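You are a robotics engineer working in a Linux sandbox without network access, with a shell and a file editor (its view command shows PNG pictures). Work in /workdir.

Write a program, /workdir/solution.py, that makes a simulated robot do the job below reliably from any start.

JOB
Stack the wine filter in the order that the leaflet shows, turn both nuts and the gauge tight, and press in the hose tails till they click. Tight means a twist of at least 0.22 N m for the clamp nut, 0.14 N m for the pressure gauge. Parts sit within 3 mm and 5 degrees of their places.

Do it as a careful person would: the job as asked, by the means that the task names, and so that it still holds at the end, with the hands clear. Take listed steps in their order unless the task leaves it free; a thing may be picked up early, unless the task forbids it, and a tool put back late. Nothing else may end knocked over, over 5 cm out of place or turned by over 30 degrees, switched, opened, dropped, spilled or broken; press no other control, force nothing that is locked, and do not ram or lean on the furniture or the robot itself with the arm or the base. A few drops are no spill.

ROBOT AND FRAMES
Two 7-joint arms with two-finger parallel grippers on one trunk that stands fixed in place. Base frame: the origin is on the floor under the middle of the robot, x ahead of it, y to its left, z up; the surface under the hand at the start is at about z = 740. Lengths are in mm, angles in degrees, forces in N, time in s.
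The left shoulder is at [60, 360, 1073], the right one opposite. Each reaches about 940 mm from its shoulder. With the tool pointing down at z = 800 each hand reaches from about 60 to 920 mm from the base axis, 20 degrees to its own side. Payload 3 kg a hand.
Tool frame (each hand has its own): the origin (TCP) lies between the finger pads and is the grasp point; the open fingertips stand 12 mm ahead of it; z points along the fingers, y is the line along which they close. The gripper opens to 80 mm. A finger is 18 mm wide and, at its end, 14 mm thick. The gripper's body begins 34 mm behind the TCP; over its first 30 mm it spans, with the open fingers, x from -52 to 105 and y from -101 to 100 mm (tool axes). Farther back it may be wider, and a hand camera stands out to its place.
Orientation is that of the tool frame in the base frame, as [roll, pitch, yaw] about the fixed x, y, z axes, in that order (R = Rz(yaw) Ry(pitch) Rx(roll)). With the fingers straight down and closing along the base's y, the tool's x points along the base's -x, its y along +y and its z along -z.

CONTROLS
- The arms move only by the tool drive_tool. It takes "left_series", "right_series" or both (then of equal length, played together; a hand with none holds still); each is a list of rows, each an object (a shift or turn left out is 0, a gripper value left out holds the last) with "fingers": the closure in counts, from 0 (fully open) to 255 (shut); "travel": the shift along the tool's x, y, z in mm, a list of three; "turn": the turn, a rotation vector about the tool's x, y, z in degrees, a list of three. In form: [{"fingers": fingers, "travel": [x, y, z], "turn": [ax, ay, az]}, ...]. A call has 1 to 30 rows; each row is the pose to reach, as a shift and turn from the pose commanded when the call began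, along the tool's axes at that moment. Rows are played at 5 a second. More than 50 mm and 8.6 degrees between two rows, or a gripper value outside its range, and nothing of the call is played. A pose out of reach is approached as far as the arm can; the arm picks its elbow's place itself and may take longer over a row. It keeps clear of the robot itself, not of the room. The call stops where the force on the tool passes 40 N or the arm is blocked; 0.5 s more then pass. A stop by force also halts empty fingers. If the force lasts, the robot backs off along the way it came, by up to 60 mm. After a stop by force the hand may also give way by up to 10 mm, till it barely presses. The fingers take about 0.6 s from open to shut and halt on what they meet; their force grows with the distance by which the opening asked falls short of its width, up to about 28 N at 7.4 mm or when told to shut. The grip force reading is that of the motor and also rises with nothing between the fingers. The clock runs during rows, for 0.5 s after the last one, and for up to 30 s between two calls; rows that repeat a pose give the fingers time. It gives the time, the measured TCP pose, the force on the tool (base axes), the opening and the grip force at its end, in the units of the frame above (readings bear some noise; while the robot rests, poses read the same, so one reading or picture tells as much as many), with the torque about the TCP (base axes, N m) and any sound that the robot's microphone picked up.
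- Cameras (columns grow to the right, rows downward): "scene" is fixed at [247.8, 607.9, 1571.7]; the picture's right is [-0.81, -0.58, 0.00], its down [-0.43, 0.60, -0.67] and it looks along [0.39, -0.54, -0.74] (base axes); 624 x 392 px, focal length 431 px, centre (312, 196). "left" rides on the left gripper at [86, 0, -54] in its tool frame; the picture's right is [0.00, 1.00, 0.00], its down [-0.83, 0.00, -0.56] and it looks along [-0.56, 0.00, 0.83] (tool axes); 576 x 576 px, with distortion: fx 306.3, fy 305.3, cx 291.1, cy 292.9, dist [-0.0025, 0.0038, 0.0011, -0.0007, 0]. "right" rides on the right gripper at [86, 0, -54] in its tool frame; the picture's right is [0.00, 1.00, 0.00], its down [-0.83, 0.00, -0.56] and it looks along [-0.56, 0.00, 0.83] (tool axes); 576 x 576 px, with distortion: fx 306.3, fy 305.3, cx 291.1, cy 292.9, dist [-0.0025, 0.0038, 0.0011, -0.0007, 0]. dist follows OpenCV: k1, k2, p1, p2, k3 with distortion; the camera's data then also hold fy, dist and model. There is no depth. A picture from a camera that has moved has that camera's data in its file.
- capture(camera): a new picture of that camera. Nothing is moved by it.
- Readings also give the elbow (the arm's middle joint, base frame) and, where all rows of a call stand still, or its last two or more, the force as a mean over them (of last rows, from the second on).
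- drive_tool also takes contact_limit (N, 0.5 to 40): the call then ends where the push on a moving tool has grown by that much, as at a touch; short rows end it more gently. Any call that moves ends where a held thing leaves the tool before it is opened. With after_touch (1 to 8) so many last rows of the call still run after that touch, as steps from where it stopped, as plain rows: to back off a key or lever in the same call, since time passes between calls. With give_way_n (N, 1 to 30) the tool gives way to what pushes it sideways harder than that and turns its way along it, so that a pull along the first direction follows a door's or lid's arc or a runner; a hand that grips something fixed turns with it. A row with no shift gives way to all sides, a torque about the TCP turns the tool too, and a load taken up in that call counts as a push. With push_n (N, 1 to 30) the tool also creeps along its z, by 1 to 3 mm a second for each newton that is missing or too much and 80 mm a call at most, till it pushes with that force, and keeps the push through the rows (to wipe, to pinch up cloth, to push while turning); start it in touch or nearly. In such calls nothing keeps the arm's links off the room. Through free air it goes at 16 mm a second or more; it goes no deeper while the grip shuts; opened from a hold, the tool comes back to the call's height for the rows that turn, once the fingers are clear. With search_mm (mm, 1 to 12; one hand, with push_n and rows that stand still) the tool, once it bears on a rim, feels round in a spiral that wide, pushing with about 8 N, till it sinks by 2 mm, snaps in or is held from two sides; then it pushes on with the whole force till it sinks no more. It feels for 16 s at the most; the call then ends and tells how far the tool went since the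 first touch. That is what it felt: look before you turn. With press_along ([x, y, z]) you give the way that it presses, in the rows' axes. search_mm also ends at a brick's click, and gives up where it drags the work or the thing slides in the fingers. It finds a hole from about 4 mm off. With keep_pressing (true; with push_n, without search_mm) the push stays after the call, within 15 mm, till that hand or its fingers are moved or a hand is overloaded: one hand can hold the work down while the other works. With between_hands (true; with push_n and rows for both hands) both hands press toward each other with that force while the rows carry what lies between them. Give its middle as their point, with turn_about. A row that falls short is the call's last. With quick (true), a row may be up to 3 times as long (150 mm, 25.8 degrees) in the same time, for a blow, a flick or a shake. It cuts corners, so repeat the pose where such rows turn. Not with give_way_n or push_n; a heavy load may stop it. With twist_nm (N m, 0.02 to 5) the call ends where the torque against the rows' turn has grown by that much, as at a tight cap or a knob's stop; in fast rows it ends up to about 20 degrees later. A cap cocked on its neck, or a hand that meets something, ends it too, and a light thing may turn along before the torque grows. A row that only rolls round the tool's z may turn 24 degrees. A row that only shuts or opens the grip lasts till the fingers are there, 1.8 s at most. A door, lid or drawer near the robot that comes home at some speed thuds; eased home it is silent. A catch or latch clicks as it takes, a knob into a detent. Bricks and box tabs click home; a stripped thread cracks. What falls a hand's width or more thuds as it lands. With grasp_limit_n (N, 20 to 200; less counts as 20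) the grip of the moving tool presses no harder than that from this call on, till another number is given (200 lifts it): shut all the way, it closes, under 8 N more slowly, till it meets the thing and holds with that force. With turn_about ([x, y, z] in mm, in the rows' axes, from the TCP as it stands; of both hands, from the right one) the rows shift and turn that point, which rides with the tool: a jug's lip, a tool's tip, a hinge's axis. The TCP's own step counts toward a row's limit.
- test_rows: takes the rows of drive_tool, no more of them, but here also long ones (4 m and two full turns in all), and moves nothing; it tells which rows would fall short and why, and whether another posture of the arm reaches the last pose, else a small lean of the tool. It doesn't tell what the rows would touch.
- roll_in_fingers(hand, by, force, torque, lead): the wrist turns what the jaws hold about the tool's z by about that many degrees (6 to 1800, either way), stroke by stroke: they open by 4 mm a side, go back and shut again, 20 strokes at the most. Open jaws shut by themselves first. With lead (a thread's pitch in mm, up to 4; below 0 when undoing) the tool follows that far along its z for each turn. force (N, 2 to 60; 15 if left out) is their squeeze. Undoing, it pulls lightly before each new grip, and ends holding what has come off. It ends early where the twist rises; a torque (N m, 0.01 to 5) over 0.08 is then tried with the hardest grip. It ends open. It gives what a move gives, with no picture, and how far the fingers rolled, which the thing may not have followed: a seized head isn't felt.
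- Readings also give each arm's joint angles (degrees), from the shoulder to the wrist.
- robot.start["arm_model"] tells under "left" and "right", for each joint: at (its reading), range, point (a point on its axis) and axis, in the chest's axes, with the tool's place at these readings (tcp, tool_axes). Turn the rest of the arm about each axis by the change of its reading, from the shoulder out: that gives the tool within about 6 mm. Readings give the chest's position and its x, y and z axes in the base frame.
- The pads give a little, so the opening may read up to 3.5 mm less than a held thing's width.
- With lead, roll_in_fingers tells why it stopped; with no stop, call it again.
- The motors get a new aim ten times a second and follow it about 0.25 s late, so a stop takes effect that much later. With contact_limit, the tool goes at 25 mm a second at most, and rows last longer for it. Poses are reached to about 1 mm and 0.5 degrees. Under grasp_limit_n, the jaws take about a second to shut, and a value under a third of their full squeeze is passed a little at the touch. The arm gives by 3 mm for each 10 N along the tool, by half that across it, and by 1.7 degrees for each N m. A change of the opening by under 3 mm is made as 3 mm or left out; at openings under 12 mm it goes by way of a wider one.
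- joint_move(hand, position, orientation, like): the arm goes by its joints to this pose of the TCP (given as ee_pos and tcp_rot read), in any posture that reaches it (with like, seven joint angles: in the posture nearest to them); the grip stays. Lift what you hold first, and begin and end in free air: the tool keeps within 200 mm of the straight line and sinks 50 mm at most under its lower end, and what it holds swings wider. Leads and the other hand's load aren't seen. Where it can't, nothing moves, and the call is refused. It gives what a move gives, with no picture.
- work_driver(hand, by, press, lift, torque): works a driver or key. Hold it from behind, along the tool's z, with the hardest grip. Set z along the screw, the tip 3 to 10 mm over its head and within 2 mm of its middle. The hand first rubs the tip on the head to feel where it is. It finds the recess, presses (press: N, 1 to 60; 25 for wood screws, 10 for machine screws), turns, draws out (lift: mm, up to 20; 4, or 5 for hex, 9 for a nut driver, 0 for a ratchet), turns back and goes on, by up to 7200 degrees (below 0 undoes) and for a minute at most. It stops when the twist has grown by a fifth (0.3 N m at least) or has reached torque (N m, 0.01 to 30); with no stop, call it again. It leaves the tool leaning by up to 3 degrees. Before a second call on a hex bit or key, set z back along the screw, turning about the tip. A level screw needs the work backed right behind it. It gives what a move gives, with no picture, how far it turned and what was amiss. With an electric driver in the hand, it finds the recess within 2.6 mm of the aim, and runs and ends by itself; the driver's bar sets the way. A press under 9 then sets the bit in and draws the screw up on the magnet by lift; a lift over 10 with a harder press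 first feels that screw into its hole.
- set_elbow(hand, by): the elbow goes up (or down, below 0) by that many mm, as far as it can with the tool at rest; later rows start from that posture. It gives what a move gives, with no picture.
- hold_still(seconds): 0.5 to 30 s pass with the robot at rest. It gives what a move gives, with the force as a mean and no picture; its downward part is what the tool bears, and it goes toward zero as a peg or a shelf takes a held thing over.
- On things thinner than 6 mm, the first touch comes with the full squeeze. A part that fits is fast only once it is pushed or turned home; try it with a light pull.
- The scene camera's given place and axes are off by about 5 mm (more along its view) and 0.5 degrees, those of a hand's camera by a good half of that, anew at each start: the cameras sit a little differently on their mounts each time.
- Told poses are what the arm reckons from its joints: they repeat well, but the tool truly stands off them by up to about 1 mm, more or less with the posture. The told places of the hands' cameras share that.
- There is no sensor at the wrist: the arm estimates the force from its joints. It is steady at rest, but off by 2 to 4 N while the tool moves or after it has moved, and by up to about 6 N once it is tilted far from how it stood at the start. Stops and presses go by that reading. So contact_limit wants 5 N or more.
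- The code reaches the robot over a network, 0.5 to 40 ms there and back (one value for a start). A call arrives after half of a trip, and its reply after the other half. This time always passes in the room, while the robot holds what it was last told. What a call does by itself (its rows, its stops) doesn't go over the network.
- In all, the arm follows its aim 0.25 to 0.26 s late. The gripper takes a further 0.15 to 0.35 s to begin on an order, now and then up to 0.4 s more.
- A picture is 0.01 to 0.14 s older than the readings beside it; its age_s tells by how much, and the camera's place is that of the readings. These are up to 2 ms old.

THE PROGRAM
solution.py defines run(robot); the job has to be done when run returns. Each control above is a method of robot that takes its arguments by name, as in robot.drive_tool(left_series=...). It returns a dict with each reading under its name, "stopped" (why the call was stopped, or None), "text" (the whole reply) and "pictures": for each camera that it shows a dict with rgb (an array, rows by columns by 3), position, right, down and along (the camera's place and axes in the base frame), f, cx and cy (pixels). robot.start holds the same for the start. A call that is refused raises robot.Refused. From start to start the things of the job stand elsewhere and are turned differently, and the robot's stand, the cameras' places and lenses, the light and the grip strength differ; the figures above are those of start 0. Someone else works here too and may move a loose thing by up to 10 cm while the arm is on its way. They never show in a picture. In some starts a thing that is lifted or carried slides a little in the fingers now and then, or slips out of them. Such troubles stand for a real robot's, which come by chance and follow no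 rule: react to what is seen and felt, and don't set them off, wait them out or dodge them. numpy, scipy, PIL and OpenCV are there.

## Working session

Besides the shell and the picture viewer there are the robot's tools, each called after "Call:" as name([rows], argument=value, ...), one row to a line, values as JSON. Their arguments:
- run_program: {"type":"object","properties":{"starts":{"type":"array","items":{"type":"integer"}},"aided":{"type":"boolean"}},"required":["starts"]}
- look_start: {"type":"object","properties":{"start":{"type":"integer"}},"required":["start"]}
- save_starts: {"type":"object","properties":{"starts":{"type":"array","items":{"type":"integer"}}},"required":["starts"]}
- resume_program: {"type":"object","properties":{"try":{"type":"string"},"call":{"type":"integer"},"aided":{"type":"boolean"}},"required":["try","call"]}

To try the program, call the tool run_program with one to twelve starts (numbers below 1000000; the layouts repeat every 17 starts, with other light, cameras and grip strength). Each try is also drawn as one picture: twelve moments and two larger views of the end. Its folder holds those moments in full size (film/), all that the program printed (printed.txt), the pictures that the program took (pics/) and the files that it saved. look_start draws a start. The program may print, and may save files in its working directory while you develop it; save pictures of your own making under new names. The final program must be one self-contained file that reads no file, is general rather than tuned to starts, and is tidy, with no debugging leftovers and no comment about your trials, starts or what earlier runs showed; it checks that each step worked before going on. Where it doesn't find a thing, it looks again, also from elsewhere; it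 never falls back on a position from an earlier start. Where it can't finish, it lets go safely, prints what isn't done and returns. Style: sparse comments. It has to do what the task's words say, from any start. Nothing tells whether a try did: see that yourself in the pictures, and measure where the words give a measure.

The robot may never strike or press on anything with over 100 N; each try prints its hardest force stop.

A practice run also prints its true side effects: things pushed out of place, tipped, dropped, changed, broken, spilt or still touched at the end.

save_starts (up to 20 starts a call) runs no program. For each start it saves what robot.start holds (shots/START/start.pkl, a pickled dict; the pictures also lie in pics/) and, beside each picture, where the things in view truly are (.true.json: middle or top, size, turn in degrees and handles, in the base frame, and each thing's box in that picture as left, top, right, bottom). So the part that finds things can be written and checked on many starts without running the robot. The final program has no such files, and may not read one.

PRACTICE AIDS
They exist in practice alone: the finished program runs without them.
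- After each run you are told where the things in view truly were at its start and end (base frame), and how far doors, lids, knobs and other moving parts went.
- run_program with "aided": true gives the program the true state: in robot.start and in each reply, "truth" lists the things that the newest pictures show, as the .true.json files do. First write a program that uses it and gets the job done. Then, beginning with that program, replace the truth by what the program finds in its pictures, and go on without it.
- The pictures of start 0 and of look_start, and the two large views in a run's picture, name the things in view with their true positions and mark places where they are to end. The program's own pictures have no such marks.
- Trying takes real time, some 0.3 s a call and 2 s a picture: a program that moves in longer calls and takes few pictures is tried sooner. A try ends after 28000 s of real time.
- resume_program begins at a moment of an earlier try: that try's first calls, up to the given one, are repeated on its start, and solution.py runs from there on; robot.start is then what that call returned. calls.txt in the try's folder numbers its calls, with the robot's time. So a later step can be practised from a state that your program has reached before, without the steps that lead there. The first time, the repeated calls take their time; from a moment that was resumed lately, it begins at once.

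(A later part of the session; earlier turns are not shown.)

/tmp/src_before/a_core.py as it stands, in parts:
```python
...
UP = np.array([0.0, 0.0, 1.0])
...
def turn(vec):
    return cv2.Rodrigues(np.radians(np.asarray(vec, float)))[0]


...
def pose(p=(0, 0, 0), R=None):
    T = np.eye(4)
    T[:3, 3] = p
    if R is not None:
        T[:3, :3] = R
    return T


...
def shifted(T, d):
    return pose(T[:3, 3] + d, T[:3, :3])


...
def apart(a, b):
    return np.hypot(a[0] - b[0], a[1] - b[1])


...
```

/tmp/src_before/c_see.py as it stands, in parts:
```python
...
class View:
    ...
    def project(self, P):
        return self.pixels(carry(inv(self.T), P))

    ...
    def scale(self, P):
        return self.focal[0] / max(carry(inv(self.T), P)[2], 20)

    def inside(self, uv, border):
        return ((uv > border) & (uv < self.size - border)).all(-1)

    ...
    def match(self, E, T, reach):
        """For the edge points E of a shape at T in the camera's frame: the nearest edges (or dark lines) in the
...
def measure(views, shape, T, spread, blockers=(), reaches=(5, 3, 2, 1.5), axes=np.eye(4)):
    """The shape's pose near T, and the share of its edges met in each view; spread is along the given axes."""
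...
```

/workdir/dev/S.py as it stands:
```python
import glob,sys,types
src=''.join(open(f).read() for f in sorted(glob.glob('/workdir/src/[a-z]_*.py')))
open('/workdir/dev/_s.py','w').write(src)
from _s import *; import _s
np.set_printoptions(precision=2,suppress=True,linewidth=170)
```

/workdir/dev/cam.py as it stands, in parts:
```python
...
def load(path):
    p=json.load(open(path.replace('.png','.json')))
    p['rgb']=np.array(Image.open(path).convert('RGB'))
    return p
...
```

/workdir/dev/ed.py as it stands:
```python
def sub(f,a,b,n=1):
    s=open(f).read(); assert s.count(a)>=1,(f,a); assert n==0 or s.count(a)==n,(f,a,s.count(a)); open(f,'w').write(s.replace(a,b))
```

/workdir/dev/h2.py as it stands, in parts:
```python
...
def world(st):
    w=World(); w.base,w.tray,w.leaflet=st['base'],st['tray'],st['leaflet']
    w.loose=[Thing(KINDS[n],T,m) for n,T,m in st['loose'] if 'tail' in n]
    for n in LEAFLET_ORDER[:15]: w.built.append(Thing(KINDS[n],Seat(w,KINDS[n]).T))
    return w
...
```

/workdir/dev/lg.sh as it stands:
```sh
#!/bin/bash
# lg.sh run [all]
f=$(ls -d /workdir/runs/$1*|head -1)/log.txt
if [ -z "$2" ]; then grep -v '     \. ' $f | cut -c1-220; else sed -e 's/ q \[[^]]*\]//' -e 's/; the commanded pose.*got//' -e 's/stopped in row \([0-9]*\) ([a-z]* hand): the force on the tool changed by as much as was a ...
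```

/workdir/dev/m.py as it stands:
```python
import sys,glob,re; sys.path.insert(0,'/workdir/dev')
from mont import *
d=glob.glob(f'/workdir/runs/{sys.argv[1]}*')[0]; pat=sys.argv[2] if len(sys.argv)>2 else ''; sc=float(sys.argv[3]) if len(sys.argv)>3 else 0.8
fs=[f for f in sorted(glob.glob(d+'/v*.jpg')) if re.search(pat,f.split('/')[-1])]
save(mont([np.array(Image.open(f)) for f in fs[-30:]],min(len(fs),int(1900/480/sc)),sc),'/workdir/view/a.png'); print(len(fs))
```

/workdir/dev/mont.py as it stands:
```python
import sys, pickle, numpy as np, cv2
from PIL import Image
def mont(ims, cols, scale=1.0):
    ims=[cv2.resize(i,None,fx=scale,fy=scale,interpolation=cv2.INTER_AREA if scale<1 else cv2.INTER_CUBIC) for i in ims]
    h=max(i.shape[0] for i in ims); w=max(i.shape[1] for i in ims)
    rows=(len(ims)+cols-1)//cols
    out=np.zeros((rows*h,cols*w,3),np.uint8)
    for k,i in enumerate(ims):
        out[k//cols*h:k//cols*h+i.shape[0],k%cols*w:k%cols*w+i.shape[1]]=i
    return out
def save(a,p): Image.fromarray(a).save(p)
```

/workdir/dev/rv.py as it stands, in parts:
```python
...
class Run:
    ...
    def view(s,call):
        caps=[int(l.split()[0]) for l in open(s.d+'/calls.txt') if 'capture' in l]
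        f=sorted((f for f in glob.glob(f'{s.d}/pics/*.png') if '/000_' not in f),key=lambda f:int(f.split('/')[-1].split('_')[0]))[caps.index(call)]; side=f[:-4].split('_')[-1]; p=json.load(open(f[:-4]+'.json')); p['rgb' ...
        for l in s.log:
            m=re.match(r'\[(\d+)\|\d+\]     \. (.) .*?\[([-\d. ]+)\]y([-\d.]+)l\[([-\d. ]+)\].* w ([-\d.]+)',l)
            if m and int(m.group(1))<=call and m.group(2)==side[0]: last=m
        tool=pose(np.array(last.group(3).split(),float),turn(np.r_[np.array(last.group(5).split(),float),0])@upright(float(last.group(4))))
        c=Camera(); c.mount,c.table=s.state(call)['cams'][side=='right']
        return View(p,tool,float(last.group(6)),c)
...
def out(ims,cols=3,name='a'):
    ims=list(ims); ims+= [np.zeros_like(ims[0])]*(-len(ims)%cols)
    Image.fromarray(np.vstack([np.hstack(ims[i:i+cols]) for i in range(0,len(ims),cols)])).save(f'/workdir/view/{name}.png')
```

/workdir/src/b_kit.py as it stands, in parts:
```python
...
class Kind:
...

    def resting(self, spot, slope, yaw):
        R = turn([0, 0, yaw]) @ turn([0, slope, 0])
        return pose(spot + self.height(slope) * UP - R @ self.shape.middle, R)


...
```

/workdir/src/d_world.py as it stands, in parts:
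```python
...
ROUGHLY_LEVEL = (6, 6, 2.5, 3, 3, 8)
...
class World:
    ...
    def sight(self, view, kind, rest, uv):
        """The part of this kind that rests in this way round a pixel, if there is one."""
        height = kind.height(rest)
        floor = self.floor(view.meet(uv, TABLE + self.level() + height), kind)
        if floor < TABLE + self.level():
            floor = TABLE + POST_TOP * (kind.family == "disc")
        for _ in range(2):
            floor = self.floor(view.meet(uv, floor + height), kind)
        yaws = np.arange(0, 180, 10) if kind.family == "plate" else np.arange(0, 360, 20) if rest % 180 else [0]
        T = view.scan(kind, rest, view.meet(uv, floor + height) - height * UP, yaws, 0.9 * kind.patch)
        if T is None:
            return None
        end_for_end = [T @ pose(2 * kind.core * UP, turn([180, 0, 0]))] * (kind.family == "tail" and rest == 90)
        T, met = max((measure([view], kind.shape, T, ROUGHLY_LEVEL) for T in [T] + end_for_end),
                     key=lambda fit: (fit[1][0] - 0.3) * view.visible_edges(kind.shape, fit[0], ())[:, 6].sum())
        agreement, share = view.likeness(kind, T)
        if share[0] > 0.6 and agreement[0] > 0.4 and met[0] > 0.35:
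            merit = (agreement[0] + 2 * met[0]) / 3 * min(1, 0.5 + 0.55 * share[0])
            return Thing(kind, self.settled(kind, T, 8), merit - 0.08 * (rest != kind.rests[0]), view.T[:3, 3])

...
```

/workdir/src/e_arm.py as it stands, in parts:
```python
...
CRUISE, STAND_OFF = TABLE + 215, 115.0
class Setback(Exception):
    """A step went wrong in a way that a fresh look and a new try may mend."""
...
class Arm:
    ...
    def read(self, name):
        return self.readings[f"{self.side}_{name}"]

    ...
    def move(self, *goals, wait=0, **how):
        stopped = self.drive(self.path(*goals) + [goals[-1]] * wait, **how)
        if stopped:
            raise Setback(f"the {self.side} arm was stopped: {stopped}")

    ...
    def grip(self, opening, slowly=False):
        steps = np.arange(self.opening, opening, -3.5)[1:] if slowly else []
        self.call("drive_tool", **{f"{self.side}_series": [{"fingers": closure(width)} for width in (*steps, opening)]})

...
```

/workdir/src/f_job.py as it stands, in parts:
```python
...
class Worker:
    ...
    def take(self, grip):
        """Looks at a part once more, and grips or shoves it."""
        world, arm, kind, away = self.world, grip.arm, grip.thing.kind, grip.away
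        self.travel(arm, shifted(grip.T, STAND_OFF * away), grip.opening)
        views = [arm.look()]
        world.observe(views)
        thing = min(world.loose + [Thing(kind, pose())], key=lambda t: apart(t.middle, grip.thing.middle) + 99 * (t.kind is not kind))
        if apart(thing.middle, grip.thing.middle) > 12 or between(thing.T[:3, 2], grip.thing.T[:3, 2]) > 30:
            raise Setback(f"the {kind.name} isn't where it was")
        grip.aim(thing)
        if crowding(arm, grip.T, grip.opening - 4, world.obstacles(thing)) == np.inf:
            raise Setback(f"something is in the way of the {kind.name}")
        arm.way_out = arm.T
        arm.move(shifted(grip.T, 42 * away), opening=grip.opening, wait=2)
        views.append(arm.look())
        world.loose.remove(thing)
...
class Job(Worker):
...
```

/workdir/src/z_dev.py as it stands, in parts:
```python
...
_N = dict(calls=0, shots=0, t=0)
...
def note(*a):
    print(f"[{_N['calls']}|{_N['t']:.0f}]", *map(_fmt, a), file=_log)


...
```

```bash
cd /workdir; for s in 207 208 212; do n=$(grep "DROPPED" runs/031_start$s/log.txt | tail -1| sed 's/^\[\([0-9]*\).*/\1/'); echo == $s $n; dev/lg.sh 031_start$s | awk -F'[][|]' -v a=$n '$2>=a && $2<=a+42' | grep -v "tail \[\|absent\| base\|nut \[\|spacer \[\|gauge \[\|world" | cut -c1-170 | head -24; done
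cd dev; cat > t1.py <<'E'
from rv import *
ims=[]
for name,p in (('207',None),('208',(647,-55,754)),('212',(500,131,763))):
    r=Run('031_start'+name)
    n=[int(re.match(r'\[(\d+)',l).group(1)) for l in r.log if 'DROPPED' in l][-1]
    caps=[int(l.split()[0]) for l in open(r.d+'/calls.txt') if 'capture' in l]
    if p is None: p=np.array(re.search(r'\[([-\d. ]+)\]y',[l for l in r.log if 'DROPPED' in l][-1]).group(1).split(),float)*[1,1,0]+[0,0,750]
    k=0
    for c in caps:
        if c>n and k<5:
            v=r.view(c); uv=v.project(np.array(p,float)); s=380/(v.scale(np.array(p,float))*260)
            if not v.inside(uv,30): continue
            M=np.array([[-s,0,190+s*uv[0]],[0,-s,190+s*uv[1]]]); im=cv2.warpAffine(v.rgb,M,(380,380),flags=cv2.INTER_CUBIC); cv2.putText(im,str(c),(4,20),0,0.6,(255,0,0),2); ims.append(im); k+=1
    ims+=[np.zeros_like(ims[0])]*(5-k)
out(ims,5)
E
python t1.py
```

```text
== 207 198
[198|289] DROPPED blue plate [617.4 164.7 955.3]y-11.8l[5.22 0.03]
[198|289] SETBACK test drop of the blue plate
[204|297]     yellow plate [767.46 615.07 747.4 ] 0 0.91
[204|297]     brown disc [ 621.72 -265.93  759.25] 0 0.82
[204|297]     brown disc [ 553.49 -164.49  759.25] 0 0.80
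[204|297]     head plate [552.71 -53.23 752.85] 0 0.72
[204|297]     blue plate [677.5  275.01 747.4 ] 0 0.66
[207|305]   placed blue plate [-0.24 -0.01 39.71] [-0.75  1.01  0.18] [0. 0. 0. 0.] 0.01 through 0.97 [0.04]
[210|309]   placed blue plate [ 0.32  0.59 28.96] [-0.77 -0.61 -0.44] [0.   0.   0.   0.01] 0.04 through 0.97 [0.16]
[210|309] PLAN blue plate 9.81 left [677.5  275.01 754.5 ]y-34.3l[0. 0.] {'width': 58.0, 'lift': 0.0, 'gap': 9.0, 'skew': 0.0, 'short': 0.0, 'aside': 0.0, 'opening': 76.0
[216|317]   sized blue plate [676.69 275.2  747.63] slope 0.10 [0.47 0.47]
[216|317]   laid [676.73 275.18 747.52] [0.46 0.47]
[222|324]   in hand [ 0.13 -0.06 -0.22] [ 0.2   0.16 -0.07] 0.40 0.40
[224|328]   in hand [ 0.03 -0.04 -0.08] [ 0.1   0.08 -0.05] 0.40 0.40
[232|337]   over [-0.2  -0.29  2.28] [ 0.12  0.02 -0.08]
[233|342]   down [ 0.1  -0.69  0.38] [ 0.1   0.11 -0.08]
[236|345]   placed blue plate [0.75 0.39 2.01] [-1.22 -0.74  0.37] [0.34 0.34 0.34 0.21] 0.34 through 0.07 [0.78]
[236|345] checkpoint 236 6
[237|346] PLAN brown disc 9.13 left [ 553.49 -164.49  764.  ]y-90.0l[0. 0.] {'width': 47.0, 'lift': 0.0, 'gap': 9.0, 'skew': 0.0, 'short': 0.0, 'aside': 0.0, 'opening': 6
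== 208 170
[170|248] DROPPED black disc [646.6 -53.5 954.9]y14.7l[-10.49   2.64]
[170|248] SETBACK test drop of the black disc
[176|256]     yellow plate [827.11 558.74 747.4 ] 0 0.92
[176|256]     blue plate [488.29 251.28 747.4 ] 0 0.90
[176|256]     brown disc [ 601.16 -215.08  759.25] 0 0.79
[176|256]     brown disc [ 668.36 -312.51  759.25] 0 0.79
[176|256]     black disc [646.94 -52.5  742.25] 0 0.78
[176|256]     head plate [ 389.26 -112.06  752.85] 0 0.71
[179|265]   placed black disc [ 0.38 -0.02  7.87] [ 2.21 -0.06 -0.  ] [0. 0. 0. 0.] 0.00 through 1.00 [0.]
[182|269]   placed black disc [-0.02 -0.02  8.35] [-0.39 -0.22  0.  ] [0. 0. 0. 0.] 0.00 through 1.00 [0.]
[182|269] PLAN black disc inf [646.94 -52.5  740.  ]r[ 0.  0. -0.] stopover None
[182|269] SETBACK there is no way to get at the black disc
[186|276]   placed black disc [-0.08  0.02  8.7 ] [-0.35 -0.23  0.  ] [0. 0. 0. 0.] 0.00 through 1.00 [0.]
[189|282]   placed black disc [0.3  0.29 8.21] [ 0.27  0.29 -0.  ] [0. 0. 0. 0.] 0.00 through 1.00 [0.]
[195|291]     yellow plate [827.11 558.74 747.4 ] 0 0.92
[195|291]     brown disc [ 601.18 -214.8   759.25] 0 0.79
[195|291]     brown disc [ 668.27 -312.09  759.25] 0 0.78
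[195|291]     black disc [647.25 -52.1  742.25] 0 0.78
[195|291]     blue plate [487.71 252.36 747.4 ] 0 0.72
[195|291]     head plate [ 389.27 -112.13  752.85] 0 0.70
[195|291] PLAN black disc inf [647.25 -52.1  740.  ]r[0.   0.   0.01] stopover None
[195|291] SETBACK there is no way to get at the black disc
[198|301]   placed black disc [-0.02 -0.11  8.1 ] [ 1.46 -0.87 -0.  ] [0. 0. 0. 0.] 0.00 through 1.00 [0.]
[201|304]   placed black disc [ 0.25 -0.06  7.84] [ 2.28  0.1  -0.  ] [0. 0. 0. 0.] 0.00 through 1.00 [0.]
== 212 350
[350|487] DROPPED head plate [534.3 140.7 955.7]y91.2l[ 1.85 -2.66]
[350|487] SETBACK test drop of the head plate
[359|507]   placed head plate [-0.33  0.31 36.11] [0.16 0.58 0.13] [0.01 0.01 0.01 0.01] 0.04 through 0.99 [0.12]
[362|511]   placed head plate [-0.12  0.4   2.32] [ 0.58 -0.49  0.03] [0.02 0.02 0.03 0.01] 0.03 through 1.00 [0.08]
```

View /workdir/view/a.png

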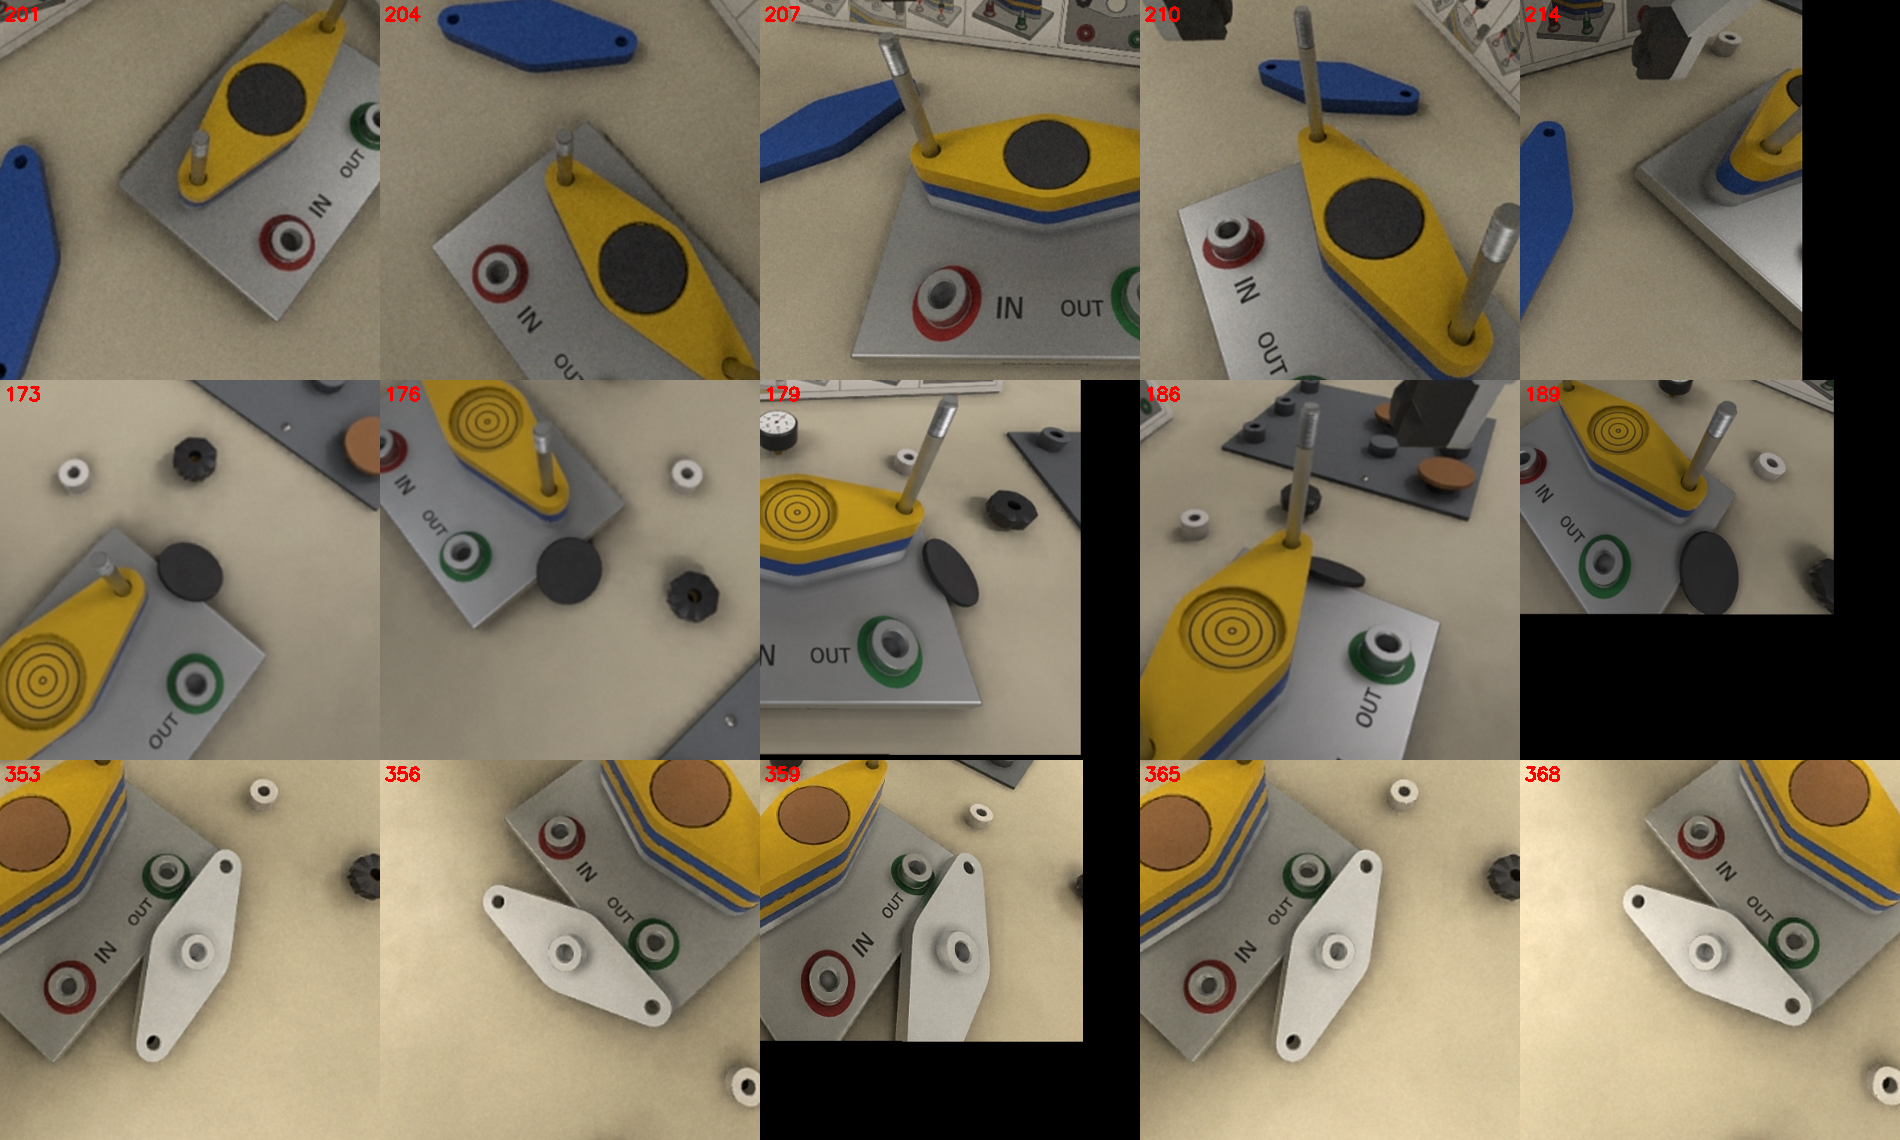

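```bash
cd /workdir/dev; cat > t4.py <<'E'
import glob,re,numpy as np
n=0
for d in sorted(glob.glob('/workdir/runs/0[123]*')):
    try: L=open(d+'/log.txt').read().splitlines()
    except: continue
    if not any('checkpoint' in l for l in L) or not any('calibrated' in l for l in L): continue
    n+=1
    plan=None;base=None
    for i,l in enumerate(L):
        if 'PLAN' in l: plan=l
        m=re.search(r'calibrated.*base \[(.*?)\]',l)
        if m: base=np.array(m.group(1).split(),float)
        if '     . ' in l and 'left the tool' in l and plan:
            p=np.array(re.search(r'\[([-\d. ]+)\]y',l).group(1).split(),float)
            mm=re.search(r'PLAN (.*?) [\d.]+ (left|right) \[(.*?)\]',plan)
            if not mm: continue
            q=np.array(mm.group(3).split(),float)
            later=[x for x in L[i:] if 'SETBACK' in x]
            print(d[-12:],l[:10],mm.group(1),'z',p[2],'from pick',round(np.hypot(*(p-q)[:2])),'from base',round(np.hypot(*(p-base)[:2])),re.search(r'row \d+',l).group(0),'later setbacks',len(later)-1)
print(n)
E
python t4.py
```

```text
025_start158 [144|215]  yellow plate z 955.1 from pick 210 from base 340 row 12 later setbacks 0
025_start166 [260|362]  yellow plate z 908.3 from pick 1 from base 166 row 4 later setbacks 2
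025_start166 [284|393]  yellow plate z 898.6 from pick 0 from base 150 row 4 later setbacks 1
030_start153 [300|425]  head plate z 889.0 from pick 1 from base 187 row 3 later setbacks 7
030_start157 [142|222]  yellow plate z 878.7 from pick 1 from base 241 row 4 later setbacks 14
030_start173 [734|1664] green tail z 755.4 from pick 3 from base 367 row 17 later setbacks -1
030_start175 [290|471]  yellow plate z 955.6 from pick 193 from base 306 row 12 later setbacks 2
030_start175 [386|607]  spacer z 955.6 from pick 135 from base 132 row 9 later setbacks 1
030_start179 [92|154]   blue plate z 896.2 from pick 0 from base 335 row 4 later setbacks 13
030_start182 [171|270]  black disc z 954.8 from pick 157 from base 250 row 9 later setbacks 11
031_start205 [384|553]  nut z 955.2 from pick 46 from base 131 row 7 later setbacks 5
031_start211 [147|216]  yellow plate z 888.6 from pick 1 from base 179 row 4 later setbacks 5
031_start212 [90|151]   blue plate z 878.8 from pick 1 from base 408 row 4 later setbacks 4
031_start213 [146|217]  yellow plate z 953.8 from pick 5 from base 525 row 6 later setbacks 5
61
```

```bash
cd /workdir; dev/lg.sh 031_start212 | awk -F'[][|]' '$2>=350' | grep "head plate\|laid\|SETB" | grep -v placed | cut -c1-200 | head -20; python dev/m.py 031_start212 "_(3[6-9][0-9]|[45][0-9][0-9])_(pick)" 0.8
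```

```text
[350|487] DROPPED head plate [534.3 140.7 955.7]y91.2l[ 1.85 -2.66]
[350|487] SETBACK test drop of the head plate
[450|706]     head plate [491.58 140.1  770.52] 4 0.57
[450|706] PLAN head plate 9.52 right [490.61 140.29 783.34]y45.0l[0. 0.] {'width': 23.8, 'lift': 0.0, 'gap': 9.0, 'skew': 0.0, 'short': 0.0, 'aside': 0.0, 'opening': 41.8} [0. 0. 1.] None [612.75 150.
[457|736]   sized head plate [493.23 138.53 766.99] slope 5.58 [0.16 0.14]
[457|736]   laid [493.23 138.53 766.99] [0.16 0.14]
[457|736] SETBACK the head plate has moved
[553|944]     head plate [492.07 139.81 770.23] 6 0.61
[553|944] PLAN head plate 10.09 right [490.71 139.75 783.01]y45.0l[0. 0.] {'width': 23.8, 'lift': 0.0, 'gap': 9.0, 'skew': 0.0, 'short': 0.0, 'aside': 0.0, 'opening': 41.8} [0. 0. 1.] None [612.62 150
[560|972]   sized head plate [492.54 138.75 769.4 ] slope 8.99 [0.17 0.08]
[560|972]   laid [492.54 138.75 769.4 ] [0.17 0.08]
[560|972] SETBACK the head plate has moved
2
```

View /workdir/view/a.png

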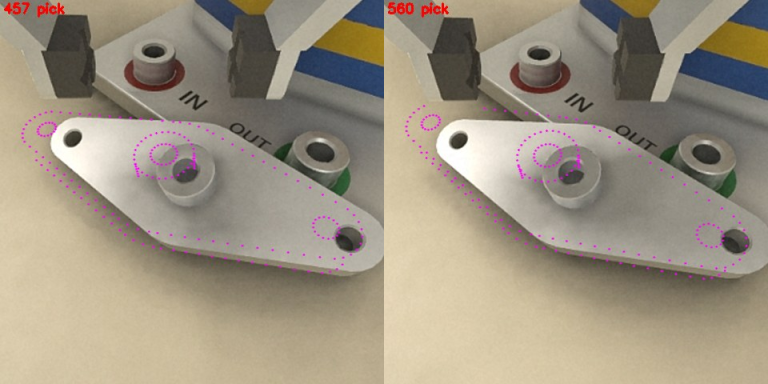

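```bash
cd /workdir; cat > dev/e1.py <<'E'
from ed import sub
B,D,F='/workdir/src/b_kit.py','/workdir/src/d_world.py','/workdir/src/f_job.py'
sub(B,'''    def resting(self, spot''','''    def end_for_end(self, T):
        return T @ pose(2 * self.core * UP, turn([180, 0, 0]))

    def resting(self, spot''')
sub(D,'''        end_for_end = [T @ pose(2 * kind.core * UP, turn([180, 0, 0]))] * (kind.family == "tail" and rest == 90)
        T, met = max((measure([view], kind.shape, T, ROUGHLY_LEVEL) for T in [T] + end_for_end),
''','''        starts = [T] + [kind.end_for_end(T)] * (kind.family == "tail" and rest == 90)
        T, met = max((measure([view], kind.shape, T, ROUGHLY_LEVEL) for T in starts),
''')
sub(F,'''        if apart(thing.middle, grip.thing.middle) > 12 or between''','''        if kind.name == "spacer" and thing.T[:3, 2] @ grip.thing.T[:3, 2] < 0:
            thing.T = kind.end_for_end(thing.T)
        if apart(thing.middle, grip.thing.middle) > 12 or between''')
E
cd dev; python e1.py; cat > x_plate.py <<'E'


_insert, _trace = Job.insert, trace
def _dropping(self, tool):
    if not hasattr(self, "rng"): self.rng = np.random.default_rng(int(abs(self.world.base[:2, 3]).sum() * 1000))
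    rng, arm = self.rng, self.load.arm
    if not getattr(self.seat, "tested", False):
        self.seat.tested = True
        if rng.random() < {"disc": 0.15, "plate": 0.8}.get(self.kind.family, 0.0):
            u = 0.0 if rng.random() < 0.45 else 0.2 + rng.random() * 0.35
            p = arm.T[:3, 3] * (1 - u) + tool[:3, 3] * u; p[2] = rng.uniform(875, 955) if u == 0 else CRUISE
            arm.move(shifted(arm.T, (p[2] - arm.T[2, 3]) * UP))
            arm.move(pose(p, turn(np.r_[rng.normal(0, 3, 2), 0]) @ arm.T[:3, :3]))
            arm.grip(self.load.width + 5); arm.grip(0)
            note("DROPPED", self.kind.name, arm.T)
            raise Setback(f"test drop of the {self.kind.name}")
    return _insert(self, tool)
Job.insert = _dropping
def trace(*a):
    _trace(*a)
    if _N['calls'] in (620,): raise RuntimeError("too many calls")
LEAFLET_ORDER = LEAFLET_ORDER[:10]
E
cd ..; ./build.sh dev/x_plate.py
```

```text
1982 solution.py
```

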